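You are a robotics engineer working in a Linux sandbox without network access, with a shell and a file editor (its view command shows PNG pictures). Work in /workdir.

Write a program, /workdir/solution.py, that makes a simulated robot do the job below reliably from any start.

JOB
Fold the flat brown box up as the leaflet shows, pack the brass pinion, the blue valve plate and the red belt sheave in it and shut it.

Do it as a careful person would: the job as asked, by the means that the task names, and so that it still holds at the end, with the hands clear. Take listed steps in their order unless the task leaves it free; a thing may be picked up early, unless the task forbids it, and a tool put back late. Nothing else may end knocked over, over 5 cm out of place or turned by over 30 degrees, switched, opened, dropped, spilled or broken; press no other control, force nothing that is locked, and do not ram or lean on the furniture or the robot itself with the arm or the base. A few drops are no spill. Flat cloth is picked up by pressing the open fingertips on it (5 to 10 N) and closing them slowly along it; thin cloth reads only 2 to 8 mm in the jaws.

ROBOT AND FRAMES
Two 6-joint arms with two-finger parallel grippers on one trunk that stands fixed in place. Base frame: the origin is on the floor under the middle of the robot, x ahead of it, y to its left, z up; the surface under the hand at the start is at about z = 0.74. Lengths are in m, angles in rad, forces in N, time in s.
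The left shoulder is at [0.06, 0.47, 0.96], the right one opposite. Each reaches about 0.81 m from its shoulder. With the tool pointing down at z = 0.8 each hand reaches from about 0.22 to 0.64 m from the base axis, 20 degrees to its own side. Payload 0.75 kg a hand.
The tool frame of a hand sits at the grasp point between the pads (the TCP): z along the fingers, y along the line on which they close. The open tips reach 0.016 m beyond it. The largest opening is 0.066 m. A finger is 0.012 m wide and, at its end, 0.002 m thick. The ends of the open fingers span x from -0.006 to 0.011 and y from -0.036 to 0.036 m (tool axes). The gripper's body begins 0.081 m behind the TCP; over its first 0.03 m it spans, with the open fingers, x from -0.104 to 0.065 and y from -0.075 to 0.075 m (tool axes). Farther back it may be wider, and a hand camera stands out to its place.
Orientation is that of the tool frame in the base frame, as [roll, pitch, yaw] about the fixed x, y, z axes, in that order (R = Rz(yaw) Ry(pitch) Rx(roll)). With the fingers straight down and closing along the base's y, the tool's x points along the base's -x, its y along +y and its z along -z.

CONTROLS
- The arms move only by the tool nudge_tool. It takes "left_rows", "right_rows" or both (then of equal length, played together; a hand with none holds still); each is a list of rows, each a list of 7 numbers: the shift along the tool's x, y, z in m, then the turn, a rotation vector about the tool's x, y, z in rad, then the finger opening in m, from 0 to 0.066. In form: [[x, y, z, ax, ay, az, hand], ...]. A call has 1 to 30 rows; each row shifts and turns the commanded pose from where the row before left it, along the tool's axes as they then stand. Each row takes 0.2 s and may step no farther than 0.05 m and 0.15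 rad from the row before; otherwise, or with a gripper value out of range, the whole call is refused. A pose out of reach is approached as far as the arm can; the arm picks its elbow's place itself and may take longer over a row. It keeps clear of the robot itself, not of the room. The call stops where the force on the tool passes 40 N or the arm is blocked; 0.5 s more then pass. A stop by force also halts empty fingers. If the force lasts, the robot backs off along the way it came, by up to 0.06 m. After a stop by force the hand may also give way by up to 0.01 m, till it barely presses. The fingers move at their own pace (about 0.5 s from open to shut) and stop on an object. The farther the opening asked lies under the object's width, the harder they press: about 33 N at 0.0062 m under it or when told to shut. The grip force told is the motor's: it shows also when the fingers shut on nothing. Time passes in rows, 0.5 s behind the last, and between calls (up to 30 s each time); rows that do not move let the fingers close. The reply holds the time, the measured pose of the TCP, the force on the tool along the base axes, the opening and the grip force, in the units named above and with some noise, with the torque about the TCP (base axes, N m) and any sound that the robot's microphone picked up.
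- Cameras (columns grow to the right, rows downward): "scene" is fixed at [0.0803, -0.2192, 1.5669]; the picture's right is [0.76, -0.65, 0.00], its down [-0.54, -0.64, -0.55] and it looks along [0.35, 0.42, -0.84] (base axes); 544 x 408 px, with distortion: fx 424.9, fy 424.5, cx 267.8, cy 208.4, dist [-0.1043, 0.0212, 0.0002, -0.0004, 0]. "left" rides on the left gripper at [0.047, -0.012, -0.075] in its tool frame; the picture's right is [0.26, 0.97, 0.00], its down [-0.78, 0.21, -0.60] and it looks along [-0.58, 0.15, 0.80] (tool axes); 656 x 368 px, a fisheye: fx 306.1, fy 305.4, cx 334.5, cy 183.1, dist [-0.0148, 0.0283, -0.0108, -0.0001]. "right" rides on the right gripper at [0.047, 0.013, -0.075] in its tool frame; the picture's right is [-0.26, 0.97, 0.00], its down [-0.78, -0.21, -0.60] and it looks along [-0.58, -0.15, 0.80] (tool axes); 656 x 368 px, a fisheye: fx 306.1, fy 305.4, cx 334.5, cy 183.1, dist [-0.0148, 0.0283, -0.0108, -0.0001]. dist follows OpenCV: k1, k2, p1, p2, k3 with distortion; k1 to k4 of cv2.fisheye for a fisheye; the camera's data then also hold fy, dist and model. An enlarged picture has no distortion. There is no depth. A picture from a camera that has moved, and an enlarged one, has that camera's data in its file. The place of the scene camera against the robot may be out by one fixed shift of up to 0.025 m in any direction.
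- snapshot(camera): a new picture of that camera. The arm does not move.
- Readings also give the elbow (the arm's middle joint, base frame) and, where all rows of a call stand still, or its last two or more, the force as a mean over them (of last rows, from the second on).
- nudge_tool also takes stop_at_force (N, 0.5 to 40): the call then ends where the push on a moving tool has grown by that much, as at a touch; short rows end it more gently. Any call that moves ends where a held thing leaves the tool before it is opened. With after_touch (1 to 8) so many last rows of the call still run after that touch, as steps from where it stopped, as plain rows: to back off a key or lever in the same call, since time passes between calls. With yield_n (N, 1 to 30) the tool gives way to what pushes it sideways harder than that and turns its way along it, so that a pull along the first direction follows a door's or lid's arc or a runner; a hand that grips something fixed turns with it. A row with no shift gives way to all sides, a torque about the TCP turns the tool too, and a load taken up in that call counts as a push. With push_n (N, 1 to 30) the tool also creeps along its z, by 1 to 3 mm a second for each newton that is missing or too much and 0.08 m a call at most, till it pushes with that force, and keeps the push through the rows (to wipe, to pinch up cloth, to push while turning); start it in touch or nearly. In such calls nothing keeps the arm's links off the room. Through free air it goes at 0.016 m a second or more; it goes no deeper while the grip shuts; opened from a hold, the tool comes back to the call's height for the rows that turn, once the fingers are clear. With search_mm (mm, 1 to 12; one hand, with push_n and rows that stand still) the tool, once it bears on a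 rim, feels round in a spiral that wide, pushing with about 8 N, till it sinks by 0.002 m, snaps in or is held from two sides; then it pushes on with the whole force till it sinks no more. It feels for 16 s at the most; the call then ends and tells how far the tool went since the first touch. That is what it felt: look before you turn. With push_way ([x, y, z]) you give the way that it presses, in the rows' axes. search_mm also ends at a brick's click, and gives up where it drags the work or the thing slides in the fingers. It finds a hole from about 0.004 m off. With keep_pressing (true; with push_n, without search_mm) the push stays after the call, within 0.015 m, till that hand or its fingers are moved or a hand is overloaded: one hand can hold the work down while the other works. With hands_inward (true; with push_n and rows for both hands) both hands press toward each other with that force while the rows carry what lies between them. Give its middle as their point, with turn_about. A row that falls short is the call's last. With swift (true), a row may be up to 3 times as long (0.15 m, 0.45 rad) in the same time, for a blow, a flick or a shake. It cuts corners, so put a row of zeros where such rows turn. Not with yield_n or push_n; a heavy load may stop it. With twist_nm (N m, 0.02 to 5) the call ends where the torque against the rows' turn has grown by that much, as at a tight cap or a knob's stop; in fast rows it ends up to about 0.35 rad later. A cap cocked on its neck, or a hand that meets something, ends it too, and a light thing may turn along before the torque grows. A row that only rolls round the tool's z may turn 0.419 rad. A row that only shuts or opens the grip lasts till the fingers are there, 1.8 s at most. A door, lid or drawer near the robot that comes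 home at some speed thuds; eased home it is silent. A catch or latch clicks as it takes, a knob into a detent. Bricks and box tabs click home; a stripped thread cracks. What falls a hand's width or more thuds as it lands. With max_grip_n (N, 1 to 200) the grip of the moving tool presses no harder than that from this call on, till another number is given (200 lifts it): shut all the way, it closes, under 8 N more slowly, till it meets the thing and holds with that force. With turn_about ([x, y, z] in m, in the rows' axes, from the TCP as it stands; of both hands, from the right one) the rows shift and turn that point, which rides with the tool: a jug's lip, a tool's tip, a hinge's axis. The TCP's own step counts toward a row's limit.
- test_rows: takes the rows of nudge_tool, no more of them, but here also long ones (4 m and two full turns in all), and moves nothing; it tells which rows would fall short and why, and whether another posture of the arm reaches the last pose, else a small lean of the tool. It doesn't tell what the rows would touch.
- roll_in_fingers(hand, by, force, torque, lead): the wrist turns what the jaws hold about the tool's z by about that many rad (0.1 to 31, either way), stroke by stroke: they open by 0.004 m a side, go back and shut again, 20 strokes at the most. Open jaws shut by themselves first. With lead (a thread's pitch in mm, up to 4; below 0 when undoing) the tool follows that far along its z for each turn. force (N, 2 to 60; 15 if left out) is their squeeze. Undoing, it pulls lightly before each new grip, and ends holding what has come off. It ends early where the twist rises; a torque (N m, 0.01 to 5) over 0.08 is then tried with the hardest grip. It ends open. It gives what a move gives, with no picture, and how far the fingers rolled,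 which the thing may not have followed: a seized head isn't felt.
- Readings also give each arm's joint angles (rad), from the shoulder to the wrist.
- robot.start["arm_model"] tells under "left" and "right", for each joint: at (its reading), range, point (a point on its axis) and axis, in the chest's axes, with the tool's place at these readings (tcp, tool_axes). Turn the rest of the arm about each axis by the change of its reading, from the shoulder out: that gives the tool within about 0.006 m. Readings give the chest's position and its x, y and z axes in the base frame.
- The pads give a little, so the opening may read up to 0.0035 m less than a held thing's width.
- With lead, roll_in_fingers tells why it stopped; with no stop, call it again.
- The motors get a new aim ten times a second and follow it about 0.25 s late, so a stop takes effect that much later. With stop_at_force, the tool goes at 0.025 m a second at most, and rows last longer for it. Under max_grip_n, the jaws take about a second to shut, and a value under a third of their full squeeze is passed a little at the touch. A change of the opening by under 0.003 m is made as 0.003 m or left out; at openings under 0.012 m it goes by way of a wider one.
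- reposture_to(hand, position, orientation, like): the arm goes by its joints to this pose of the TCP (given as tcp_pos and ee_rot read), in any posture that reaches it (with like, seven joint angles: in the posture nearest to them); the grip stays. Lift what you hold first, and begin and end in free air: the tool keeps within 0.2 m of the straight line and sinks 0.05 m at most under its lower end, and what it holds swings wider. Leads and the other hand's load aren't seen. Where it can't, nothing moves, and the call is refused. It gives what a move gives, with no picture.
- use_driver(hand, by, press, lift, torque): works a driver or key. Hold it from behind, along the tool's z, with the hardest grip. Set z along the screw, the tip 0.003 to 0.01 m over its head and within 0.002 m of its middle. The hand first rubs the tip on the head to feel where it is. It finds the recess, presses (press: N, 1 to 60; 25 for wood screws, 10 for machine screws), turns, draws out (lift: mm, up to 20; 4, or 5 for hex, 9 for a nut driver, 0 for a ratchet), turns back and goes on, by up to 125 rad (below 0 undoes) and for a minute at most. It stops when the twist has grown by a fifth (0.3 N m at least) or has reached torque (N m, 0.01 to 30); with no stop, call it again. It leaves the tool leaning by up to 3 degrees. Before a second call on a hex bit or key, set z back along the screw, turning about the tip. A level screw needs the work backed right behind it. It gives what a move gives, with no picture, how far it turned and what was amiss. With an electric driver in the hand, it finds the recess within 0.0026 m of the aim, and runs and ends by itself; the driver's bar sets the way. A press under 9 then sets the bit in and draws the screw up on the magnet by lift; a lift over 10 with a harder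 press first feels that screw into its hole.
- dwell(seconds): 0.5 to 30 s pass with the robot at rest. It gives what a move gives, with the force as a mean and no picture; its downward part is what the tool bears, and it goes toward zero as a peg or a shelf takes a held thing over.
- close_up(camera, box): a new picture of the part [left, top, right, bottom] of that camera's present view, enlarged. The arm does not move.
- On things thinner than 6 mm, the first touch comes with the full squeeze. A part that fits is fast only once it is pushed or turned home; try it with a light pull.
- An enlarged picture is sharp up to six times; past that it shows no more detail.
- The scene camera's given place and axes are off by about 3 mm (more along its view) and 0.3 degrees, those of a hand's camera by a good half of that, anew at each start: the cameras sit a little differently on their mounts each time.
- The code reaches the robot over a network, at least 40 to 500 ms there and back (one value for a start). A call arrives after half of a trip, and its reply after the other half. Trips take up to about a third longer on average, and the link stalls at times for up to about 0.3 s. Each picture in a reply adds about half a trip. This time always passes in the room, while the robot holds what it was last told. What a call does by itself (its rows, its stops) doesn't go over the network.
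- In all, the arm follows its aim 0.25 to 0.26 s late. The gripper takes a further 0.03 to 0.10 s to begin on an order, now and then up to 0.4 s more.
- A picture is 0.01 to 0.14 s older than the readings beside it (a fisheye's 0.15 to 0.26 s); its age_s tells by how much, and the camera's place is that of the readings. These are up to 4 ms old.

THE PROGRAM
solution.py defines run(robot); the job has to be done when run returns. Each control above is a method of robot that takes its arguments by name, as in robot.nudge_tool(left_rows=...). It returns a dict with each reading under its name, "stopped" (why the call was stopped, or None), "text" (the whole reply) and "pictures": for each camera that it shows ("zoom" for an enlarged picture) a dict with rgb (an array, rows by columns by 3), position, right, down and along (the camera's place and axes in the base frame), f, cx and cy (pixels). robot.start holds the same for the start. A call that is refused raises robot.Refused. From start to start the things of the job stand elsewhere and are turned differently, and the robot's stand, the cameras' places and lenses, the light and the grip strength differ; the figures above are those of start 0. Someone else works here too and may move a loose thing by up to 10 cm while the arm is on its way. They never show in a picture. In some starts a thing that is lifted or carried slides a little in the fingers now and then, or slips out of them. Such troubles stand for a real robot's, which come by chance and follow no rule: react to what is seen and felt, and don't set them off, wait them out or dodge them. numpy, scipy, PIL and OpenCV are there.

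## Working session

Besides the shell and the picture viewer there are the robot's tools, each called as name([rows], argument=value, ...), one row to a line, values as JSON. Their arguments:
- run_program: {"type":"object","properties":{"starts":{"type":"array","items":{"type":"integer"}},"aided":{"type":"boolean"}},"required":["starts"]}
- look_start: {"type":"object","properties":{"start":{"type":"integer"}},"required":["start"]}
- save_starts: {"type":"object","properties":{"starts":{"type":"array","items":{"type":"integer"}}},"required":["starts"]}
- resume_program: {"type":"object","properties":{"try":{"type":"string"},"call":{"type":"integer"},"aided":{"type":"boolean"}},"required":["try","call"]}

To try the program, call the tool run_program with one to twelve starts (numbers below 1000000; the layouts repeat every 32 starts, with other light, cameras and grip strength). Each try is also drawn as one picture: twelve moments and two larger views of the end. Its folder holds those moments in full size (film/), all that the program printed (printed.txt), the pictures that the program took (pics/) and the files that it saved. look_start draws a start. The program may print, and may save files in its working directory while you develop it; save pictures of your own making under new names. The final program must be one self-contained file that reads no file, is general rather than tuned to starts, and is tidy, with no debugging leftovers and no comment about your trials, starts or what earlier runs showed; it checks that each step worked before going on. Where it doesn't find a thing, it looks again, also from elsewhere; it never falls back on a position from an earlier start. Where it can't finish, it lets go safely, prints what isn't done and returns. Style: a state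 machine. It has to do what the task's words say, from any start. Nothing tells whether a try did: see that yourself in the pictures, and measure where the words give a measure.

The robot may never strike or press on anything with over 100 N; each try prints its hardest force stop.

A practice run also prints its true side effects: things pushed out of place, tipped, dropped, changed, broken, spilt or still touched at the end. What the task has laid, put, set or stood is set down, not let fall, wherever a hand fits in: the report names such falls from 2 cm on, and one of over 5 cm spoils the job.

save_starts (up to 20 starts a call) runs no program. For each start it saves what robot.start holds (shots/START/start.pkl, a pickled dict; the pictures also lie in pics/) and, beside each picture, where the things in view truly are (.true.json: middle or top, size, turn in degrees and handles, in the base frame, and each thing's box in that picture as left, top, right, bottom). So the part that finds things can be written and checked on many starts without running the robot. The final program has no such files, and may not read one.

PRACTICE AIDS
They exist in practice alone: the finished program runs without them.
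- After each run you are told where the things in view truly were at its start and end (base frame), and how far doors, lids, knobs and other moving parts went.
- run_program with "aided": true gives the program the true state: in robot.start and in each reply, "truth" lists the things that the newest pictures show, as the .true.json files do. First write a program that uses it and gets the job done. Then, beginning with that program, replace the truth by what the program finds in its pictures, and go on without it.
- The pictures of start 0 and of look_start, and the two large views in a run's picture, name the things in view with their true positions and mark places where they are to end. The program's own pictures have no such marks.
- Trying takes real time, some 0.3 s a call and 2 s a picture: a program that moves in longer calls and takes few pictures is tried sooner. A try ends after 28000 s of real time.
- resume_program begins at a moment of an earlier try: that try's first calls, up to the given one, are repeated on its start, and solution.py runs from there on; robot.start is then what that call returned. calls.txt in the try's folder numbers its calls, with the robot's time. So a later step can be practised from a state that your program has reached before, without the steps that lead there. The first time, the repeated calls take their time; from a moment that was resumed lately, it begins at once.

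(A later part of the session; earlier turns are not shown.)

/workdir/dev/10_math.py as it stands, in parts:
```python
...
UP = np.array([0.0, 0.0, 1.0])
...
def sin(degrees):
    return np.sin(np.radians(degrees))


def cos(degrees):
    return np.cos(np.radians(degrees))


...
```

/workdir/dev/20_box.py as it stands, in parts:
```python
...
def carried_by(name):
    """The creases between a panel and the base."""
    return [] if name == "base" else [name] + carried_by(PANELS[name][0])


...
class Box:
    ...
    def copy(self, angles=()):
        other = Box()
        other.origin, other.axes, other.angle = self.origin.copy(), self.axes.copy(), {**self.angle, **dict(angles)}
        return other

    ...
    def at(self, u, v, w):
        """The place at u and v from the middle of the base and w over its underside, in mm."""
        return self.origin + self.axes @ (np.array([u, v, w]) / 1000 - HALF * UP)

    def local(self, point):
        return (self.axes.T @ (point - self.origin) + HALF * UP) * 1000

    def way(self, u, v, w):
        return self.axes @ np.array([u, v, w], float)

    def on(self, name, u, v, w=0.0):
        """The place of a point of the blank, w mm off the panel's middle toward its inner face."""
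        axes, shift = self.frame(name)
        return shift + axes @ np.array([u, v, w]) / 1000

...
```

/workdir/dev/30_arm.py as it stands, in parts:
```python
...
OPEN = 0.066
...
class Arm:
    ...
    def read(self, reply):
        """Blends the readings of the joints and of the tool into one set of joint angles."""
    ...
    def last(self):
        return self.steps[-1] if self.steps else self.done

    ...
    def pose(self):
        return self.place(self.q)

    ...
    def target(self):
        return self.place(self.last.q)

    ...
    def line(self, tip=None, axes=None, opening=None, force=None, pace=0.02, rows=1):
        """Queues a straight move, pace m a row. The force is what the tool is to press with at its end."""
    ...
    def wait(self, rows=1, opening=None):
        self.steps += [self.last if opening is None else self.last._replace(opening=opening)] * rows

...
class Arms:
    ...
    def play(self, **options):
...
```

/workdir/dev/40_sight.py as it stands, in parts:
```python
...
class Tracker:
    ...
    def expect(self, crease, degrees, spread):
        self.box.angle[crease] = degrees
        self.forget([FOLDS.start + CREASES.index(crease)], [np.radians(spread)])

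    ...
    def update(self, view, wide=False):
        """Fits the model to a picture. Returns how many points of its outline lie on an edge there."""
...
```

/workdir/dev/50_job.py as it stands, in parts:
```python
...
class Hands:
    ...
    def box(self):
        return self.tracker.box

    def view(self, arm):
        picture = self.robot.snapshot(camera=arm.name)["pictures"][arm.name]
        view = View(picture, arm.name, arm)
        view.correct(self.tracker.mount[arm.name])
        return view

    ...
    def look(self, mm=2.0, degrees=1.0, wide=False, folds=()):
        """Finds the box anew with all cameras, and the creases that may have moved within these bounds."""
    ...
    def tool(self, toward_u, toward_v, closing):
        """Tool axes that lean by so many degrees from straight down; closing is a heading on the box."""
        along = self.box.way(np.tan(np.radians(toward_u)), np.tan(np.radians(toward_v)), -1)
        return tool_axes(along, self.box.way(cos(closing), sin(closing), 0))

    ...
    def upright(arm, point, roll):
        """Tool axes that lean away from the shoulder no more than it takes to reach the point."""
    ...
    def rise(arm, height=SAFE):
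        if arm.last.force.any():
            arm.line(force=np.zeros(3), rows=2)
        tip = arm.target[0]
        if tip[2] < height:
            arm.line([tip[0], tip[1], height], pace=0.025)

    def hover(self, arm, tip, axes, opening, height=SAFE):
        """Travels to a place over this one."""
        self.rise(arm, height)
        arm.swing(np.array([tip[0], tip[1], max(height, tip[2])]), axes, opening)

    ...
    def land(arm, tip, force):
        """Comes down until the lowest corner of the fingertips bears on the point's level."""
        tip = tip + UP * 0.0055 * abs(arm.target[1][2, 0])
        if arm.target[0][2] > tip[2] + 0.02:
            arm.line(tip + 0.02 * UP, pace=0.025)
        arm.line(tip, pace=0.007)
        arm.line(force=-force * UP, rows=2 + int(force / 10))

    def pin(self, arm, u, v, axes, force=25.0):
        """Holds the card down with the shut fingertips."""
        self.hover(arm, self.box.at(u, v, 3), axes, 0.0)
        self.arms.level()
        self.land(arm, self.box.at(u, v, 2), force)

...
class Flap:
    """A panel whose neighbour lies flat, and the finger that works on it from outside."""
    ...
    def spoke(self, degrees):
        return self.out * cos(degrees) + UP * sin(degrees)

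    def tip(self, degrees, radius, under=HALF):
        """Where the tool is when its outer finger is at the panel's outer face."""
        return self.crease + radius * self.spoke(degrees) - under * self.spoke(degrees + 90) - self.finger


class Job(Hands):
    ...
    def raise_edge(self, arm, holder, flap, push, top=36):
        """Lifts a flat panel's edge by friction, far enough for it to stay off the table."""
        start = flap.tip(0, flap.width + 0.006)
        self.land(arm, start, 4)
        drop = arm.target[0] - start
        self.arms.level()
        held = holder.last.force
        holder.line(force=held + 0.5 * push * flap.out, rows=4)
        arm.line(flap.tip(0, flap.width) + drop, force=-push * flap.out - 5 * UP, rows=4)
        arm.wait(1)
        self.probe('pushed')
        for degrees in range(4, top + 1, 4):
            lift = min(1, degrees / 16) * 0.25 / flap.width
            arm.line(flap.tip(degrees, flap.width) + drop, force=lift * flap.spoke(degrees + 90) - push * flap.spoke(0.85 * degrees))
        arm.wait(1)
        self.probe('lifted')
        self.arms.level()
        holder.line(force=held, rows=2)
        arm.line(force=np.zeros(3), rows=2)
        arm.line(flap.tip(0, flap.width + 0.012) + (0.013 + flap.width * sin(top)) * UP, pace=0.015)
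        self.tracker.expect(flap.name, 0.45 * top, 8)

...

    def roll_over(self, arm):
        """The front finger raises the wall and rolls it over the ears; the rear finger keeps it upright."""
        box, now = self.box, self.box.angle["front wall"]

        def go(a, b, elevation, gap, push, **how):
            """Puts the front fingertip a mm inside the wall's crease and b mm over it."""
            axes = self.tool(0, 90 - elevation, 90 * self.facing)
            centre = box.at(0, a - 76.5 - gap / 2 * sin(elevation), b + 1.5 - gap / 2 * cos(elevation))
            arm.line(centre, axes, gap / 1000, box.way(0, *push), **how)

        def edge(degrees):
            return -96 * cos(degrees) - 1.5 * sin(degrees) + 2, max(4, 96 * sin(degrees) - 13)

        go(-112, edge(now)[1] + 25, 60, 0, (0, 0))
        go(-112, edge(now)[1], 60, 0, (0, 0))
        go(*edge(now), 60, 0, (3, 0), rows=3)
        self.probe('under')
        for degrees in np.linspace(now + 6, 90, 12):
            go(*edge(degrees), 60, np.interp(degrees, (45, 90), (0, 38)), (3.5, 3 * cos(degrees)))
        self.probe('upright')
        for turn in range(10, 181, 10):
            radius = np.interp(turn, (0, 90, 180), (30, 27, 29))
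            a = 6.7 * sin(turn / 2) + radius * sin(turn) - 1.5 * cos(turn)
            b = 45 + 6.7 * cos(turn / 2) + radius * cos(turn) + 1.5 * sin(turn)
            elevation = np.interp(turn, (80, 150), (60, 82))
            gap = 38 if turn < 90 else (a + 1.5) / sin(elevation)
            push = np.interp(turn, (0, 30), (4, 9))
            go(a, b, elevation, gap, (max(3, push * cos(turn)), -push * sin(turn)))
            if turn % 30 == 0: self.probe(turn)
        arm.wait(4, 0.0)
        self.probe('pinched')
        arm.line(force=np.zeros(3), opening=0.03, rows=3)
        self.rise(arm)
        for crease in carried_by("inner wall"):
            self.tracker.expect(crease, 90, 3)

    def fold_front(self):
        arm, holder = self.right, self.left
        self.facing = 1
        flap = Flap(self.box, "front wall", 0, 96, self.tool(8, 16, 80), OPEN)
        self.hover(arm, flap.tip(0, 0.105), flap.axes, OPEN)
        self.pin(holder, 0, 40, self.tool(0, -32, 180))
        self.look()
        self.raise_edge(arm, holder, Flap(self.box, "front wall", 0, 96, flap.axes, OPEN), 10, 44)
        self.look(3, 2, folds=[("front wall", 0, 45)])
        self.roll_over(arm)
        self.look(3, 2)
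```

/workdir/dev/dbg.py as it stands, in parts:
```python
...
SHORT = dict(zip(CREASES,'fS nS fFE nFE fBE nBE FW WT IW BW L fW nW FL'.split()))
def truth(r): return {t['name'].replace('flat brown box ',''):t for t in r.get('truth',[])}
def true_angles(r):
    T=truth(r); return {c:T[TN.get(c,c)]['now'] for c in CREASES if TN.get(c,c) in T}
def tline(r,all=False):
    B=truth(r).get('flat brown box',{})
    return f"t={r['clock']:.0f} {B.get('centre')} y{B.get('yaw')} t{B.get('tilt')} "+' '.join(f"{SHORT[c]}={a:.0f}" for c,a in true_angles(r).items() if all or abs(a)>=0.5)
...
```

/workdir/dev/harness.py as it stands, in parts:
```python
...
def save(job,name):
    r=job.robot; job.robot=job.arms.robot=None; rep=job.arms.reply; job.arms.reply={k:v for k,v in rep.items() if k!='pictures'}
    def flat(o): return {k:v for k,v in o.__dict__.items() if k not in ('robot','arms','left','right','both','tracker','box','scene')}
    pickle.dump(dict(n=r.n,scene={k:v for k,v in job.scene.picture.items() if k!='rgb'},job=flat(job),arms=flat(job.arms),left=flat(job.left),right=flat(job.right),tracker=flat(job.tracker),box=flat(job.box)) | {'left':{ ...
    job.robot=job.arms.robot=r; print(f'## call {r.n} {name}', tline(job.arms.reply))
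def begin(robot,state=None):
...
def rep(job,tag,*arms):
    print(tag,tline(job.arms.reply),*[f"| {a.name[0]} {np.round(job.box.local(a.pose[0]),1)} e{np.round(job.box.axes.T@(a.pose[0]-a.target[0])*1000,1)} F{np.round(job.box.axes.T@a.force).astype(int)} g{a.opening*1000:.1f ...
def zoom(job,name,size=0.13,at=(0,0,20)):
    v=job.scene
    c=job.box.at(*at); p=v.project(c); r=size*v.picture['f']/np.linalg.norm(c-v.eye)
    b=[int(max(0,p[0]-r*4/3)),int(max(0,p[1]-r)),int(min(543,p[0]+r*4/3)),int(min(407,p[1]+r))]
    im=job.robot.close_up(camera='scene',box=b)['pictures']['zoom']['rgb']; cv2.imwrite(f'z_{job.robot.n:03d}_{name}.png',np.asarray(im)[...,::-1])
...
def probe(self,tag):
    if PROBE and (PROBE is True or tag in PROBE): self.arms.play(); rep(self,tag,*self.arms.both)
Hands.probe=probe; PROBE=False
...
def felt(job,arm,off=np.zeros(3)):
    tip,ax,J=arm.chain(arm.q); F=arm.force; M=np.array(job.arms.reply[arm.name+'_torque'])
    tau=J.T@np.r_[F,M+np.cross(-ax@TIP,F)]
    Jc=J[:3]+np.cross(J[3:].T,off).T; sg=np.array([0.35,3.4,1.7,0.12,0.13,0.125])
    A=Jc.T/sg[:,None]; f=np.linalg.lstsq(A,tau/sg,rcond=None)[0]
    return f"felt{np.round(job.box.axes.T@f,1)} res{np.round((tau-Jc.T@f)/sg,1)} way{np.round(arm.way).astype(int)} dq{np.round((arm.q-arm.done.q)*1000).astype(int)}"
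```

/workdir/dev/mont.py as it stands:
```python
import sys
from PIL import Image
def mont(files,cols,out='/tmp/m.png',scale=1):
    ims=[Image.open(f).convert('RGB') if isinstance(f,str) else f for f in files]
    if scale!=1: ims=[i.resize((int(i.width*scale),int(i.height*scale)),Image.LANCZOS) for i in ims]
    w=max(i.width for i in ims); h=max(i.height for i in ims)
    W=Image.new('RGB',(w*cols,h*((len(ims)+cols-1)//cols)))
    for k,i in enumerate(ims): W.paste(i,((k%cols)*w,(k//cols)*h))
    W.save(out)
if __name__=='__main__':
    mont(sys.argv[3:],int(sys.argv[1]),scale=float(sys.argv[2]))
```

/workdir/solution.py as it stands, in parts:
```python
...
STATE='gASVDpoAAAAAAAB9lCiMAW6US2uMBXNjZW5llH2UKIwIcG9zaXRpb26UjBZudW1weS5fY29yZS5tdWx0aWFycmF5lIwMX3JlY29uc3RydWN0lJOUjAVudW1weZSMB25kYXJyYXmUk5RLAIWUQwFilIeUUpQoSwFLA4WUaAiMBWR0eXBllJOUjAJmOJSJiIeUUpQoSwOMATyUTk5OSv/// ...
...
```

```bash
cd /workdir; dev/out | head -8; ls runs/043_start8 runs/043_start8/film
```

```text
look 111 [365, 66, 141] t=215 d[1 2] dy0.3 @[0.384, 0.05]2 fS=82/82 nS=81/82 fFE=83/84 nFE=89/85(4) fBE=84/85 nBE=86/89
## call 111 pre t=215 [0.384, 0.05, 0.741] y2.0 t0 fS=82 nS=81 fFE=83 nFE=89 fBE=84 nBE=86
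look 115 [370, 60, 136] t=223 d[1 2] dy0.4 @[0.385, 0.05]2 fFE=83/83 fBE=84/84
pushed t=228 [0.385, 0.05, 0.741] y2.0 t0 fS=82 nS=81 fFE=83 nFE=89 fBE=84 nBE=86 | l [-0.9 38.7  4.4] e[ 0.  -2.  -0.4] F[ 2  0 22] g0.0 | r [   3.3 -141.6   10.3] e[-1.3 -0.3  0.2] F[ -4 -15  11] g66.0 
lifted t=231 [0.384, 0.05, 0.741] y2.0 t0 fS=82 nS=81 fFE=83 nFE=89 fBE=84 nBE=86 WT=3 IW=-1 | l [-1.3 38.7  4.8] e[-0.4 -2.  -0.1] F[ 2  2 23] g0.0 | r [-10.7 -92.8  79.4] e[-15.4  22.7   2.2] F[-4 -6  0] g66.0 
   scan FW best 3.0 [-33, -270, -815, -1702, -2988, -4654, -6474, -8461]
look 121 [365, 62, 140] t=233 d[2 2] dy0.4 @[0.384, 0.05]2 FW=0/1 WT=3/0 IW=-1/0
under t=238 [0.384, 0.05, 0.741] y2.0 t0 fS=82 nS=81 fFE=83 nFE=89 fBE=84 nBE=86 WT=3 IW=-1 | l [-1.1 38.7  4.5] e[-0.5 -1.5 -0.3] F[ 1 -1 25] g0.0 | r [  -4.  -162.2    7.9] e[-4.   8.3  2.4] F[-5 -4  3] g0.0 
runs/043_start8:
calls.txt
d_111.jpg
d_115.jpg
d_121.jpg
d_134.jpg
film
film.png
pics
printed.txt
solution.py
state_111_pre.pkl
state_135_front.pkl
z_135_front.png

runs/043_start8/film:
00_132s.png
01_139s.png
02_151s.png
03_162s.png
04_171s.png
05_180s.png
06_204s.png
07_215s.png
08_228s.png
09_241s.png
10_254s.png
11_256s.png
```

View /workdir/runs/043_start8/film.png

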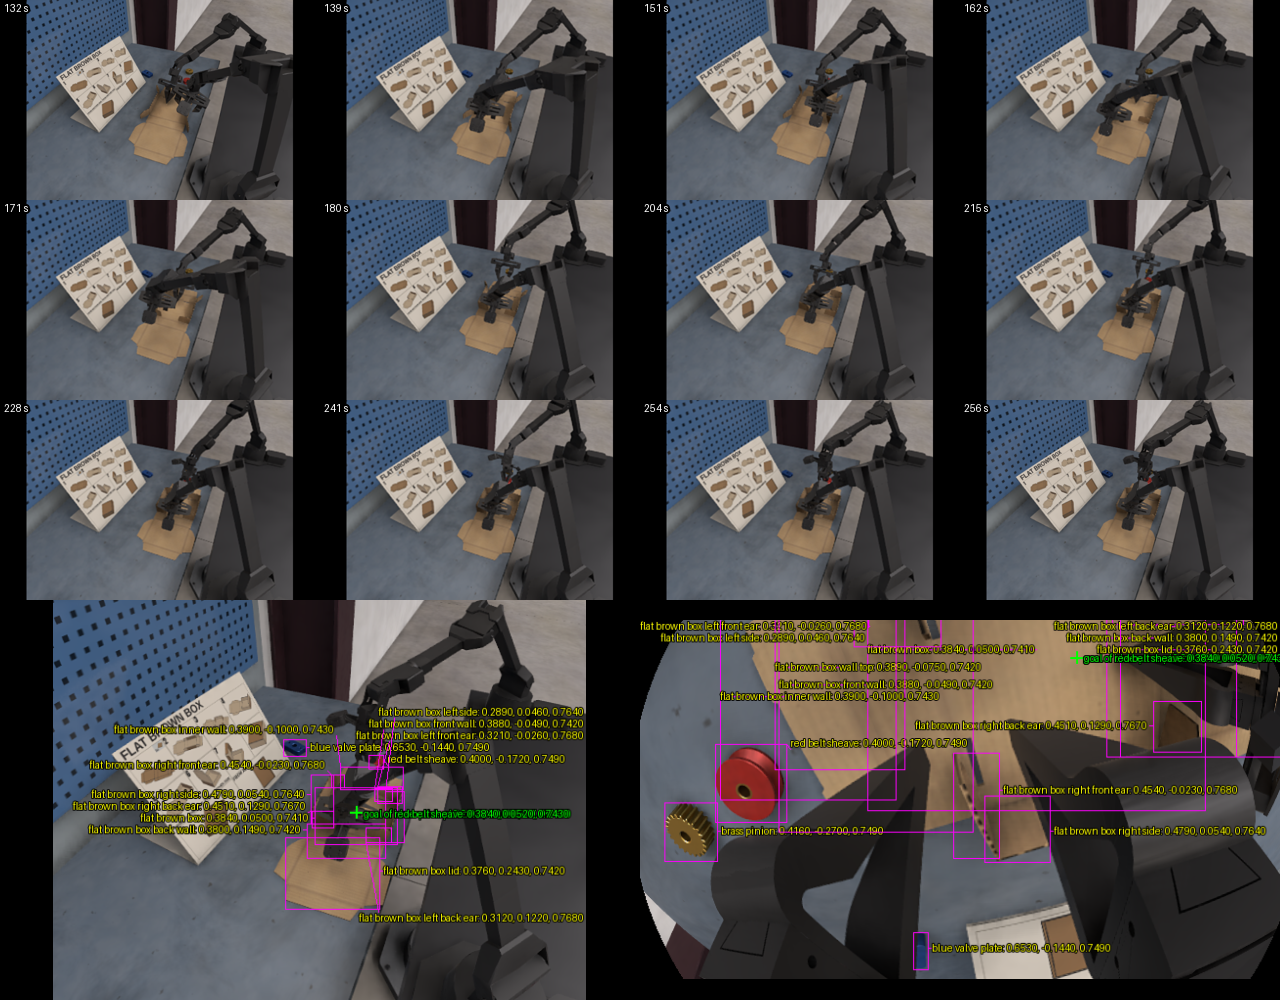

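```bash
cd /workdir; dev/mk runs/043_start8/state_111_pre.pkl <<'E'
PROBE=True
def run(robot):
    j=begin(robot,STATE); arm,holder=j.right,j.left
    flap = Flap(j.box, "front wall", 0, 96, j.tool(8, 16, 80), OPEN)
    j.hover(arm, flap.tip(0, 0.105), flap.axes, OPEN)
    j.pin(holder, 0, 40, j.tool(0, -32, 180)); j.look(); save(j,'hov')
    flap = Flap(j.box, "front wall", 0, 96, flap.axes, OPEN); push=14
    def p(tag):
        j.arms.play(); print(tag,tline(j.arms.reply).split('nBE=86')[-1],np.round(j.box.local(arm.pose[0]+flap.finger),1),felt(j,arm,flap.finger))
    start = flap.tip(0, flap.width + 0.006)
    j.land(arm, start, 4); drop = arm.target[0] - start; p('landed')
    held = holder.last.force
    holder.line(force=held + 0.5 * push * flap.out, rows=4)
    arm.line(flap.tip(0, flap.width) + drop, force=-push * flap.out - 5 * UP, rows=4); arm.wait(1); p('pushed'); j.view(arm)
    arm.line(force=-push * flap.out, rows=2); p('light')
    for degrees in (1,2,3,4,6,8,12,16,20,24,28):
        lift = min(1, degrees / 16) * 0.25 / flap.width
        arm.line(flap.tip(degrees, flap.width) + drop, force=lift * flap.spoke(degrees + 90) - push * flap.spoke(0.85 * degrees)); p(degrees)
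        if degrees in (4,16): j.view(arm)
E
```

```text
(no output)
```

resume_program(try="043_start8", call=111, aided=true)

```text
start 8: the program ran to its end; ended at 243 s after 21 calls; force stops 0; side effects: sb box is still touched; sb box inner is still touched; picture: runs/044_start8/film.png
truly, at the start (base frame, m): flat brown box middle [0.468, 0.15, 0.741], turned 29.0 degrees; brass pinion middle [0.416, -0.27, 0.749], turned 176.0 degrees; flat brown box inside top [0.467, 0.151, 0.743], turned 29.0 degrees; blue valve plate middle [0.653, -0.144, 0.749], turned 161.0 degrees; red belt sheave middle [0.4, -0.167, 0.749], turned -12.0 degrees; flat brown box left front ear middle [0.418, 0.005, 0.741], turned to -0.0 degrees (shut 90.0, open 0.0); flat brown box left side middle [0.368, 0.094, 0.741], turned to 0.0 degrees (shut 90.0, open 0.0); flat brown box left back ear middle [0.32, 0.18, 0.741], turned to 0.0 degrees (shut 90.0, open 0.0); flat brown box back wall middle [0.419, 0.236, 0.741], turned to -0.0 degrees (shut 90.0, open 0.0); flat brown box inner wall middle [0.542, 0.018, 0.741], turned to 0.0 degrees (shut 90.0, open 0.0); flat brown box left lid wing middle [0.281, 0.27, 0.741], turned to 0.0 degrees (shut 90.0, open 0.0); flat brown box wall top middle [0.529, 0.041, 0.741], turned to -0.0 degrees (shut 90.0, open 0.0); flat brown box front wall middle [0.517, 0.063, 0.741], turned to -0.0 degrees (shut 90.0, open 0.0); flat brown box lid middle [0.373, 0.318, 0.741], turned to 0.0 degrees (shut 90.0, open 0.0); flat brown box right side middle [0.567, 0.206, 0.741], turned to 0.0 degrees (shut 90.0, open 0.0); flat brown box right back ear middle [0.519, 0.292, 0.741], turned to 0.0 degrees (shut 90.0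, open 0.0)
truly, at the end (base frame, m): flat brown box middle [0.384, 0.051, 0.741], turned 2.0 degrees; brass pinion middle [0.416, -0.27, 0.749], turned 176.0 degrees; flat brown box inside top [0.384, 0.053, 0.743], turned 2.0 degrees; blue valve plate middle [0.653, -0.144, 0.749], turned 161.0 degrees; red belt sheave middle [0.4, -0.172, 0.749], turned -9.0 degrees; flat brown box inner wall middle [0.39, -0.083, 0.773], turned to 14.3 degrees (shut 90.0, open 0.0); flat brown box back wall middle [0.38, 0.15, 0.742], turned to 0.0 degrees (shut 90.0, open 0.0); flat brown box wall top middle [0.389, -0.072, 0.75], turned to 43.3 degrees (shut 90.0, open 0.0); flat brown box left back ear middle [0.311, 0.123, 0.768], turned to 86.3 degrees (shut 90.0, open 0.0); flat brown box right back ear middle [0.451, 0.13, 0.767], turned to 84.1 degrees (shut 90.0, open 0.0); flat brown box front wall middle [0.388, -0.048, 0.745], turned to 7.7 degrees (shut 90.0, open 0.0); flat brown box right front ear middle [0.454, -0.022, 0.768], turned to 83.4 degrees (shut 90.0, open 0.0); flat brown box left front ear middle [0.321, -0.025, 0.768], turned to 88.8 degrees (shut 90.0, open 0.0); flat brown box left side middle [0.289, 0.047, 0.764], turned to 81.3 degrees (shut 90.0, open 0.0); flat brown box right side middle [0.479, 0.055, 0.764], turned to 82.0 degrees (shut 90.0, open 0.0); flat brown box lid middle [0.376, 0.244, 0.742], turned to -0.0 degrees (shut 90.0, open 0.0)
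truly, parts that move: flat brown box left front ear turns from 90 (shut) to 0 (open) degrees: -0 at the start, -0 to 88.9 on the way, 88.8 at the end; flat brown box left side turns from 90 (shut) to 0 (open) degrees: 0 at the start, 0 to 81.3 on the way, 81.3 at the end; flat brown box left back ear turns from 90 (shut) to 0 (open) degrees: 0 at the start, 0 to 86.4 on the way, 86.3 at the end; flat brown box back wall turns from 90 (shut) to 0 (open) degrees: -0 at the start, -0 to -0 on the way, 0 at the end; flat brown box inner wall turns from 90 (shut) to 0 (open) degrees: 0 at the start, 0 to 15 on the way, 14.3 at the end; flat brown box left lid wing turns from 90 (shut) to 0 (open) degrees: 0 at the start, 0 to 0 on the way, 0 at the end; flat brown box wall top turns from 90 (shut) to 0 (open) degrees: -0 at the start, -0.1 to 43.3 on the way, 43.3 at the end; flat brown box front wall turns from 90 (shut) to 0 (open) degrees: -0 at the start, -0 to 7.7 on the way, 7.7 at the end
look 115 [366, 62, 134] t=222 d[2 2] dy0.3 @[0.384, 0.05]2 fFE=83/83 fBE=84/84
## call 115 hov t=222 [0.384, 0.05, 0.741] y2.0 t0 fS=82 nS=81 fFE=83 nFE=89 fBE=84 nBE=86
landed  [  -0.2 -179.5    0.3] felt[ 0.2 -0.5  9.8] res[-0.8  0.1  0.   0.7 -0.1  0.9] way[ 1  1  1  0  1 -1] dq[-1  2 -5 -5 12 -4]
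pushed  [  -1.8 -172.6    0.3] felt[ -7.9 -22.4   8.7] res[ 0.8 -0.2  0.  -0.7  0.1 -1.7] way[ 1  1 -1  1 -1  1] dq[ 3 -1  2 -5  4  5]
light  [  -1.8 -172.1    0.5] felt[ -2.5 -18.9  -1.2] res[ 0.7 -0.  -0.2 -0.6  0.1 -1. ] way[ 1 -1 -1  1 -1  1] dq[ 3  1 -4 -5 13  1]
1  [  -1.5 -171.9    0.7] felt[  1.9 -13.9  -2.6] res[ 0.3  0.1 -0.2 -0.3  0.  -0.3] way[ 1 -1 -1  0  1  1] dq[ 3  4 -5 -4  7  0]
2  [  -1.7 -171.6    0.7] felt[ -1.9 -15.5  -6.6] res[ 0.6 -0.1 -0.  -0.5  0.1 -0.8] way[ 1 -1 -1 -1  1  1] dq[ 4  8 -5 -4  3 -2]
3  FW=1 [  -1.6 -171.6    1.4] felt[  0.3 -15.   -7. ] res[ 0.4 -0.1  0.  -0.3  0.  -0.5] way[ 1 -1 -1 -1  1  1] dq[ 4 11 -6 -4  3 -2]
4  FW=2 [  -1.5 -171.7    4. ] felt[ -0.2 -14.8  -6.3] res[ 0.4 -0.1 -0.  -0.4  0.  -0.4] way[ 1 -1 -1 -1  1  1] dq[ 4  9 -6 -8  5  2]
6  FW=3 WT=2 IW=2 [  -1.3 -171.3    8.3] felt[  1.6 -13.6  -5.2] res[-0.   0.  -0.  -0.  -0.   0.1] way[ 1 -1 -1 -1  1  1] dq[ 4  6 -5 -7  4  0]
8  FW=3 WT=4 IW=3 [  -1.5 -170.8   10.5] felt[ -0.3 -15.9  -5. ] res[ 0.2 -0.   0.  -0.2  0.  -0.3] way[ 1 -1 -1 -1  1  1] dq[ 5  8 -3 -7 -1  1]
12  FW=3 WT=9 IW=8 [  -1.4 -168.8   19.2] felt[ -1.9 -15.1  -3.9] res[ 0.6 -0.1 -0.  -0.5  0.1 -0.9] way[ 1 -1 -1 -1  1  1] dq[ 6  4 -2 -5 -1  0]
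16  FW=4 WT=15 IW=14 [  -1.6 -164.8   28.7] felt[ -1.6 -14.6  -1.7] res[ 0.3 -0.1  0.  -0.3  0.  -0.6] way[ 1 -1 -1 -1  1  1] dq[10 -1 -4 -4 -3  2]
20  FW=2 WT=34 IW=15 [  -2.1 -155.2   39.4] felt[  1.6 -10.2   0.2] res[ 0.6 -0.  -0.1 -0.5  0.1 -0.9] way[ 1 -1 -1 -1  1  1] dq[ 21  -4 -11  -2 -12   0]
24  FW=4 WT=43 IW=15 [  -2.5 -147.9   47.3] felt[ 3.5 -6.2 -1.5] res[ 0.3 -0.1 -0.  -0.3  0.  -0.5] way[ 1 -1 -1 -1  1  1] dq[ 27  -2 -17   3 -19   0]
28  FW=8 WT=43 IW=14 [  -2.7 -144.6   52.3] felt[ 4.4 -4.7 -4.2] res[ 0.8 -0.1 -0.1 -0.7  0.1 -1. ] way[ 1 -1 -1 -1  1  1] dq[ 26   1 -18  10 -20  -6]
```

```bash
cd /workdir; python3 - <<'E'
import re
s=open('dev/50_job.py').read()
s=s.replace("""        self.probe('pushed')
        for degrees in range(4, top + 1, 4):
""","""        self.probe('pushed')
        arm.line(force=-push * flap.out, rows=2)
        for degrees in np.linspace(0, top, 2 + int(np.radians(top) * flap.width / 0.0025))[1:]:
""")
s=s.replace("flap.axes, OPEN), 10, 44)","flap.axes, OPEN), 14, 15)")
open('dev/50_job.py','w').write(s)
E
dev/mk runs/044_start8/state_115_hov.pkl <<'E'
PROBE=True
def run(robot):
    j=begin(robot,STATE); arm,holder=j.right,j.left; j.facing=1
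    try:
        j.raise_edge(arm, holder, Flap(j.box, "front wall", 0, 96, arm.target[1], OPEN), 14, 15)
        j.look(3, 2, folds=[("front wall", 0, 45)]); save(j,'raised')
        j.roll_over(arm)
        j.look(3, 2)
    finally:
        zoom(j,'front'); save(j,'front')
E
sed -i "s/print(tag,tline(job.arms.reply),/print(tag,tdiff(job.arms.reply),/" dev/harness.py
cat >> dev/harness.py <<'E'
_told={}
def tdiff(r):
    B=truth(r).get('flat brown box',{}); now={SHORT[c]:round(a) for c,a in true_angles(r).items()}
    if B: now['@']=f"{B['centre'][:2]}{B['yaw']:.0f}"+(f"T{B['tilt']}" if B['tilt'] else '')
    s=' '.join(f'{k}={v}' for k,v in now.items() if _told.get(k,0)!=v); _told.update(now); return f"t={r['clock']:.0f} {s}"
E
sed -i "s/rep(self,tag,\*self.arms.both)/rep(self,tag,*([a for a in self.arms.both if a.done.force[2]>-17] or self.arms.both))/" dev/harness.py
dev/mk runs/044_start8/state_115_hov.pkl <<'E'
PROBE=True
def run(robot):
    j=begin(robot,STATE); arm,holder=j.right,j.left; j.facing=1
    try:
        j.raise_edge(arm, holder, Flap(j.box, "front wall", 0, 96, arm.target[1], OPEN), 14, 15)
        j.look(3, 2, folds=[("front wall", 0, 45)]); save(j,'raised')
        j.roll_over(arm)
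        j.look(3, 2)
    finally:
        zoom(j,'front'); save(j,'front')
E
```

```text
(no output)
```

resume_program(try="044_start8", call=115, aided=true)

```text
start 8: the program ran to its end; ended at 256 s after 20 calls; force stops 0; side effects: sb box is still touched; picture: runs/045_start8/film.png
truly, at the start (base frame, m): flat brown box middle [0.468, 0.15, 0.741], turned 29.0 degrees; brass pinion middle [0.416, -0.27, 0.749], turned 176.0 degrees; flat brown box inside top [0.467, 0.151, 0.743], turned 29.0 degrees; blue valve plate middle [0.653, -0.144, 0.749], turned 161.0 degrees; red belt sheave middle [0.4, -0.167, 0.749], turned -12.0 degrees; flat brown box left front ear middle [0.418, 0.005, 0.741], turned to -0.0 degrees (shut 90.0, open 0.0); flat brown box left side middle [0.368, 0.094, 0.741], turned to 0.0 degrees (shut 90.0, open 0.0); flat brown box left back ear middle [0.32, 0.18, 0.741], turned to 0.0 degrees (shut 90.0, open 0.0); flat brown box back wall middle [0.419, 0.236, 0.741], turned to -0.0 degrees (shut 90.0, open 0.0); flat brown box inner wall middle [0.542, 0.018, 0.741], turned to 0.0 degrees (shut 90.0, open 0.0); flat brown box left lid wing middle [0.281, 0.27, 0.741], turned to 0.0 degrees (shut 90.0, open 0.0); flat brown box wall top middle [0.529, 0.041, 0.741], turned to -0.0 degrees (shut 90.0, open 0.0); flat brown box front wall middle [0.517, 0.063, 0.741], turned to -0.0 degrees (shut 90.0, open 0.0); flat brown box lid middle [0.373, 0.318, 0.741], turned to 0.0 degrees (shut 90.0, open 0.0); flat brown box right side middle [0.567, 0.206, 0.741], turned to 0.0 degrees (shut 90.0, open 0.0); flat brown box right back ear middle [0.519, 0.292, 0.741], turned to 0.0 degrees (shut 90.0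, open 0.0)
truly, at the end (base frame, m): flat brown box middle [0.384, 0.051, 0.741], turned 2.0 degrees; brass pinion middle [0.416, -0.27, 0.749], turned 176.0 degrees; flat brown box inside top [0.384, 0.052, 0.743], turned 2.0 degrees; blue valve plate middle [0.653, -0.144, 0.749], turned 161.0 degrees; red belt sheave middle [0.4, -0.172, 0.749], turned -10.0 degrees; flat brown box back wall middle [0.38, 0.15, 0.742], turned to 0.0 degrees (shut 90.0, open 0.0); flat brown box left back ear middle [0.311, 0.123, 0.768], turned to 86.3 degrees (shut 90.0, open 0.0); flat brown box right back ear middle [0.451, 0.129, 0.767], turned to 84.1 degrees (shut 90.0, open 0.0); flat brown box right front ear middle [0.454, -0.023, 0.768], turned to 83.4 degrees (shut 90.0, open 0.0); flat brown box left front ear middle [0.321, -0.026, 0.768], turned to 88.8 degrees (shut 90.0, open 0.0); flat brown box front wall middle [0.388, -0.048, 0.742], turned to 0.0 degrees (shut 90.0, open 0.0); flat brown box wall top middle [0.389, -0.074, 0.742], turned to 0.1 degrees (shut 90.0, open 0.0); flat brown box left side middle [0.289, 0.047, 0.764], turned to 81.3 degrees (shut 90.0, open 0.0); flat brown box right side middle [0.479, 0.055, 0.764], turned to 82.0 degrees (shut 90.0, open 0.0); flat brown box inner wall middle [0.39, -0.1, 0.742], turned to 0.3 degrees (shut 90.0, open 0.0); flat brown box lid middle [0.376, 0.244, 0.742], turned to -0.0 degrees (shut 90.0, open 0.0)
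truly, parts that move: flat brown box left front ear turns from 90 (shut) to 0 (open) degrees: -0 at the start, -0 to 88.9 on the way, 88.8 at the end; flat brown box left side turns from 90 (shut) to 0 (open) degrees: 0 at the start, 0 to 81.3 on the way, 81.3 at the end; flat brown box left back ear turns from 90 (shut) to 0 (open) degrees: 0 at the start, 0 to 86.4 on the way, 86.3 at the end; flat brown box back wall turns from 90 (shut) to 0 (open) degrees: -0 at the start, -0 to -0 on the way, 0 at the end; flat brown box inner wall turns from 90 (shut) to 0 (open) degrees: 0 at the start, 0 to 12.5 on the way, 0.3 at the end; flat brown box left lid wing turns from 90 (shut) to 0 (open) degrees: 0 at the start, 0 to 0 on the way, 0 at the end; flat brown box wall top turns from 90 (shut) to 0 (open) degrees: -0 at the start, -0.1 to 12.9 on the way, 0.1 at the end; flat brown box front wall turns from 90 (shut) to 0 (open) degrees: -0 at the start, -0 to 3.1 on the way, 0 at the end
pushed t=227 fS=82 nS=81 fFE=83 nFE=89 fBE=84 nBE=86 @=[0.384, 0.05]2 | r [   3.2 -141.4   10.1] e[-1.5 -0.1 -0. ] F[ -7 -23  11] g66.0 
lifted t=231 FW=3 WT=13 IW=12 | r [   2.9 -136.    34.7] e[-1.8  2.4 -0.3] F[ -3 -16  -2] g66.0 
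   scan FW best 0.0 [0, -467, -1103, -1998, -3579, -5656, -8082, -10665]
look 121 [367, 64, 106] t=233 d[2 2] dy0.4 @[0.384, 0.051]2
## call 121 raised t=233 [0.384, 0.051, 0.741] y2.0 t0 fS=82 nS=81 fFE=83 nFE=89 fBE=84 nBE=86
under t=237 FW=0 WT=0 IW=0 @=[0.384, 0.051]2 | r [  -2.  -162.7    7.9] e[-2.   7.8  2.4] F[-6 -4  2] g0.0 
upright t=240  | r [ -4.4 -85.3  76.5] e[-4.4  7.2  1.5] F[-6 -6  2] g37.5 
30 t=242  | r [-14.6 -65.   65.8] e[-14.6  13.1  -3.5] F[-5 -7  2] g37.5 
60 t=243  | r [-10.6 -61.4  47.6] e[-10.6   4.7 -10.5] F[-6 -7  2] g37.5 
90 t=245  | r [ -9.2 -61.1  30.1] e[ -9.2   0.3 -14.2] F[-6 -7  2] g37.5 
120 t=246  | r [ -9.3 -61.4  21. ] e[ -9.3   0.6 -11.3] F[-6 -8  2] g34.5 
150 t=248  | r [ -7.5 -61.2  16.4] e[-7.5  5.1 -6.4] F[ -7 -10   3] g23.5 
180 t=249  | r [ -6.4 -66.2  14.8] e[-6.4  6.9 -2. ] F[ 7  9 -4] g9.5 
pinched t=251  | r [ -6.1 -66.9  14.5] e[-6.1  6.2 -2.3] F[ 8 11 -4] g0.0 
look 134 [343, 64, 37] t=253 d[1 2] dy0.4 @[0.384, 0.051]2 nFE=89/86 FW=0/92 WT=0/90(3) IW=0/90(3)
## call 135 front t=253 [0.384, 0.051, 0.741] y2.0 t0 fS=82 nS=81 fFE=83 nFE=89 fBE=84 nBE=86
```

```bash
cd /workdir; python3 - <<'E'
s=open('dev/50_job.py').read()
a=s.index("    def roll_over"); b=s.index("    def fold_front")
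s=s[:a]+'''    def roll_over(self, arm):
        """The front finger raises the wall and rolls it over the ears; the rear finger keeps it upright."""
        box, (now, bent) = self.box, (self.box.angle[name] for name in ("front wall", "wall top"))

        def go(a, b, elevation, gap, push, **how):
            """Puts the front fingertip a mm inside the wall's crease and b mm over it."""
            centre = box.at(0, a - 76.5 - gap / 2 * sin(elevation), b + 1.5 - gap / 2 * cos(elevation))
            arm.line(centre, self.tool(0, 90 - elevation, 90), gap / 1000, box.way(0, *push), **how)

        def spot(wall, top, inner, radius):
            folded = box.copy({"front wall": wall, "wall top": top, "inner wall": inner})
            return box.local(folded.on("inner wall", 0, -128.2 - radius, -1.5))[1:] + (76.5, -1.5)

        a, b = spot(now, bent, 0, 44.3)
        go(a - 14, b + 25, 58, 0, (0, 0))
        go(a - 14, max(4, b - 13), 58, 0, (0, 0))
        go(a + 1, max(4, b - 13), 58, 0, (4, 0), rows=3)
        self.probe('under')
        for wall in np.linspace(now + 4, 90, 18):
            share = min(1, (wall - now) / 12)
            a, b = spot(wall, bent + 5 * share, 6 * share, 44.3)
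            tilt = wall + bent + 11 * share
            inside = np.interp(tilt, (70, 100), (0, 1))
            a, b = (1 - inside) * np.array([a + 1, b - 13]) + inside * spot(wall, bent + 5, 6, 31)
            go(a, b, 58, np.interp(wall, (45, 90), (0, 38)), (4, 3 * cos(wall)))
            if 28 < wall < 33 or 58 < wall < 63: self.probe(int(wall))
        self.probe('upright')
        for share in np.linspace(0, 1, 16)[1:]:
            top, inner = np.interp(share, (0, 0.6), (bent + 5, 90)), np.interp(share, (0, 0.4, 1), (6, 15, 90))
            turn = top + inner
            a, b = spot(90, top, inner, np.interp(turn, (30, 90, 180), (31, 27, 29)))
            elevation = np.interp(turn, (80, 150), (58, 82))
            push = np.interp(share, (0, 0.2), (4, 9))
            go(a, b, elevation, min(38, (a + 1.5) / sin(elevation)) if turn > 90 else 38, (max(3, push * cos(turn)), -push * sin(turn)))
            if round(share * 15) % 2: self.probe(int(turn))
        arm.wait(4, 0.0)
        self.probe('pinched')
        arm.line(force=np.zeros(3), opening=0.03, rows=3)
        self.rise(arm)
        for crease in carried_by("inner wall"):
            self.tracker.expect(crease, 90, 3)

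'''+s[b:]
s=s.replace("flap.axes, OPEN), 14, 15)","flap.axes, OPEN), 14, 24)")
open('dev/50_job.py','w').write(s)
E
dev/mk runs/044_start8/state_115_hov.pkl <<'E'
PROBE=True
def run(robot):
    j=begin(robot,STATE); arm,holder=j.right,j.left
    try:
        j.raise_edge(arm, holder, Flap(j.box, "front wall", 0, 96, arm.target[1], OPEN), 14, 24)
        j.tracker.expect('front wall',2,2); j.tracker.expect('inner wall',2,2)
        j.look(3, 2, folds=[("wall top", 0, 60)]); save(j,'raised')
        j.roll_over(arm)
        j.look(3, 2)
    finally:
        zoom(j,'front'); save(j,'front')
E
```

```text
(no output)
```

resume_program(try="044_start8", call=115, aided=true)

```text
start 8: the program ran to its end; ended at 262 s after 24 calls; force stops 0; side effects: sb box is still touched; sb box inner is still touched; picture: runs/046_start8/film.png
truly, at the start (base frame, m): flat brown box middle [0.468, 0.15, 0.741], turned 29.0 degrees; brass pinion middle [0.416, -0.27, 0.749], turned 176.0 degrees; flat brown box inside top [0.467, 0.151, 0.743], turned 29.0 degrees; blue valve plate middle [0.653, -0.144, 0.749], turned 161.0 degrees; red belt sheave middle [0.4, -0.167, 0.749], turned -12.0 degrees; flat brown box left front ear middle [0.418, 0.005, 0.741], turned to -0.0 degrees (shut 90.0, open 0.0); flat brown box left side middle [0.368, 0.094, 0.741], turned to 0.0 degrees (shut 90.0, open 0.0); flat brown box left back ear middle [0.32, 0.18, 0.741], turned to 0.0 degrees (shut 90.0, open 0.0); flat brown box back wall middle [0.419, 0.236, 0.741], turned to -0.0 degrees (shut 90.0, open 0.0); flat brown box inner wall middle [0.542, 0.018, 0.741], turned to 0.0 degrees (shut 90.0, open 0.0); flat brown box left lid wing middle [0.281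, 0.27, 0.741], turned to 0.0 degrees (shut 90.0, open 0.0); flat brown box wall top middle [0.529, 0.041, 0.741], turned to -0.0 degrees (shut 90.0, open 0.0); flat brown box front wall middle [0.517, 0.063, 0.741], turned to -0.0 degrees (shut 90.0, open 0.0); flat brown box lid middle [0.373, 0.318, 0.741], turned to 0.0 degrees (shut 90.0, open 0.0); flat brown box right side middle [0.567, 0.206, 0.741], turned to 0.0 degrees (shut 90.0, open 0.0); flat brown box right back ear middle [0.519, 0.292, 0.741], turned to 0.0 degrees (shut 90.0, open 0.0)
truly, at the end (base frame, m): flat brown box middle [0.384, 0.051, 0.741], turned 2.0 degrees; brass pinion middle [0.416, -0.27, 0.749], turned 176.0 degrees; flat brown box inside top [0.384, 0.053, 0.743], turned 2.0 degrees; blue valve plate middle [0.653, -0.144, 0.749], turned 161.0 degrees; red belt sheave middle [0.4, -0.172, 0.749], turned -9.0 degrees; flat brown box inner wall middle [0.386, -0.009, 0.811], turned to 3.5 degrees (shut 90.0, open 0.0); flat brown box wall top middle [0.387, -0.023, 0.79], turned to 28.7 degrees (shut 90.0, open 0.0); flat brown box back wall middle [0.38, 0.15, 0.742], turned to 0.0 degrees (shut 90.0, open 0.0); flat brown box front wall middle [0.387, -0.025, 0.764], turned to 90.9 degrees (shut 90.0, open 0.0); flat brown box left back ear middle [0.306, 0.123, 0.771], turned to 86.3 degrees (shut 90.0, open 0.0); flat brown box right back ear middle [0.455, 0.13, 0.77], turned to 84.1 degrees (shut 90.0, open 0.0); flat brown box right front ear middle [0.458, -0.015, 0.771], turned to 97.4 degrees (shut 90.0, open 0.0); flat brown box left front ear middle [0.314, -0.021, 0.772], turned to 98.3 degrees (shut 90.0, open 0.0); flat brown box left side middle [0.285, 0.047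, 0.763], turned to 70.3 degrees (shut 90.0, open 0.0); flat brown box right side middle [0.482, 0.055, 0.763], turned to 72.6 degrees (shut 90.0, open 0.0); flat brown box lid middle [0.376, 0.244, 0.742], turned to -0.0 degrees (shut 90.0, open 0.0)
truly, parts that move: flat brown box left front ear turns from 90 (shut) to 0 (open) degrees: -0 at the start, -0 to 156.3 on the way, 98.3 at the end; flat brown box left side turns from 90 (shut) to 0 (open) degrees: 0 at the start, 0 to 81.4 on the way, 70.3 at the end; flat brown box left back ear turns from 90 (shut) to 0 (open) degrees: 0 at the start, 0 to 86.3 on the way, 86.3 at the end; flat brown box back wall turns from 90 (shut) to 0 (open) degrees: -0 at the start, -0 to -0 on the way, 0 at the end; flat brown box inner wall turns from 90 (shut) to 0 (open) degrees: 0 at the start, 0 to 15 on the way, 3.5 at the end; flat brown box left lid wing turns from 90 (shut) to 0 (open) degrees: 0 at the start, 0 to 0 on the way, 0 at the end; flat brown box wall top turns from 90 (shut) to 0 (open) degrees: -0 at the start, -0.1 to 48 on the way, 28.7 at the end; flat brown box front wall turns from 90 (shut) to 0 (open) degrees: -0 at the start, -0 to 118.1 on the way, 90.9 at the end
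pushed t=227 fS=82 nS=81 fFE=83 nFE=89 fBE=84 nBE=86 @=[0.384, 0.05]2 | r [   3.2 -141.4   10.1] e[-1.5 -0.1 -0. ] F[ -7 -24  10] g66.0 
lifted t=232 FW=4 WT=45 IW=15 | r [   1.8 -116.4   58. ] e[-2.9 17.2  8.7] F[ 3 -6 -2] g66.0 
   scan WT best 18.0 [-1005, -742, -330, 0, -530, -1381, -2409, -3573, -4792, -6028, -7243]
look 121 [367, 62, 123] t=234 d[1 2] dy0.3 @[0.384, 0.051]2 WT=19/18 IW=1/2
## call 121 raised t=234 [0.384, 0.05, 0.741] y2.0 t0 fS=82 nS=81 fFE=83 nFE=89 fBE=84 nBE=86 WT=19 IW=1
under t=239 FW=0 WT=18 IW=2 @=[0.384, 0.051]2 | r [  -2.5 -168.9    5.6] e[-2.5  0.4  0.1] F[ -9 -11   5] g0.0 
29 t=241 FW=23 WT=38 IW=10 | r [  -2.3 -137.2   55.1] e[-2.3  5.6  1.9] F[-1 -1 -8] g0.0 
59 t=243 FW=56 WT=37 IW=9 | r [  -1.7 -102.1   77.7] e[-1.7  4.8  2.9] F[-7 -8  1] g12.5 
upright t=245 fFE=89 FW=85 WT=36 | r [ -1.3 -68.1  73.9] e[-1.3  7.9  3.6] F[-5 -7  3] g38.5 
38 t=246 fFE=92 nFE=93 FW=89 WT=39 IW=10 | r [ -3.5 -63.6  66.5] e[-3.5  7.9 -0.5] F[-5 -6  4] g38.5 
56 t=247 fFE=104 nFE=104 FW=92 WT=46 IW=12 | r [ -4.3 -58.5  58.3] e[-4.3  5.9 -0.3] F[-6 -8  9] g38.7 
73 t=248 fS=78 nS=74 fFE=147 nFE=132 FW=98 WT=41 IW=10 | r [ -4.1 -54.2  57.5] e[-4.1  6.1  8.6] F[-9 -8 18] g37.7 
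98 t=250 fS=71 nS=71 fFE=152 nFE=152 FW=104 WT=42 IW=9 | r [ -3.7 -48.7  55. ] e[-3.7 11.4 17.6] F[-10 -13  25] g37.5 
130 t=252 fS=63 nS=63 fFE=155 nFE=155 FW=110 WT=45 IW=10 | r [ -3.5 -45.3  49.4] e[-3.5 17.5 23.8] F[ -8 -11  25] g31.8 
146 t=253 fS=58 nS=58 fFE=156 nFE=156 FW=114 WT=47 | r [ -3.7 -44.7  46.3] e[-3.7 20.8 24.6] F[-7 -8 21] g26.2 
163 t=255 fS=53 nS=53 fFE=157 FW=117 WT=46 IW=9 | r [ -3.5 -46.7  44.6] e[-3.5 22.4 26.3] F[ 0  2 12] g18.5 
180 t=256 fS=52 nS=52 FW=118 WT=48 IW=8 | r [ -3.3 -48.8  43.2] e[-3.3 24.3 26.4] F[ 5  9 10] g12.0 
pinched t=258 nS=51 fFE=156 nFE=155 WT=42 IW=4 | r [ -3.4 -49.1  44.7] e[-3.4 24.1 27.9] F[ 1  4 11] g0.0 
look 138 [193, 25, 85] t=260 d[1 2] dy0.4 @[0.384, 0.051]2 fS=73/82 nS=70/82 fFE=97/87 nFE=98/87 FW=91/90 WT=29/89(3) IW=4/90(3)
## call 139 front t=260 [0.384, 0.051, 0.741] y2.0 t0 fS=72 nS=70 fFE=98 nFE=99 fBE=84 nBE=86 FW=91 WT=29 IW=4
```

```bash
cd /workdir; ls runs/046_start8/film runs/046_start8/pics; python3 dev/mont.py 2 1 runs/046_start8/film/09* runs/046_start8/film/1[01]* runs/046_start8/z_*
```

```text
runs/046_start8/film:
00_223s.png
01_223s.png
02_235s.png
03_235s.png
04_235s.png
05_248s.png
06_248s.png
07_262s.png
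08_262s.png
09_262s.png
10_262s.png
11_262s.png

runs/046_start8/pics:
151_right.json
151_right.png
155_zoom.json
155_zoom.png
156_left.json
156_left.png
157_right.json
157_right.png
174_zoom.json
174_zoom.png
175_left.json
175_left.png
176_right.json
176_right.png
177_zoom.json
177_zoom.png
```

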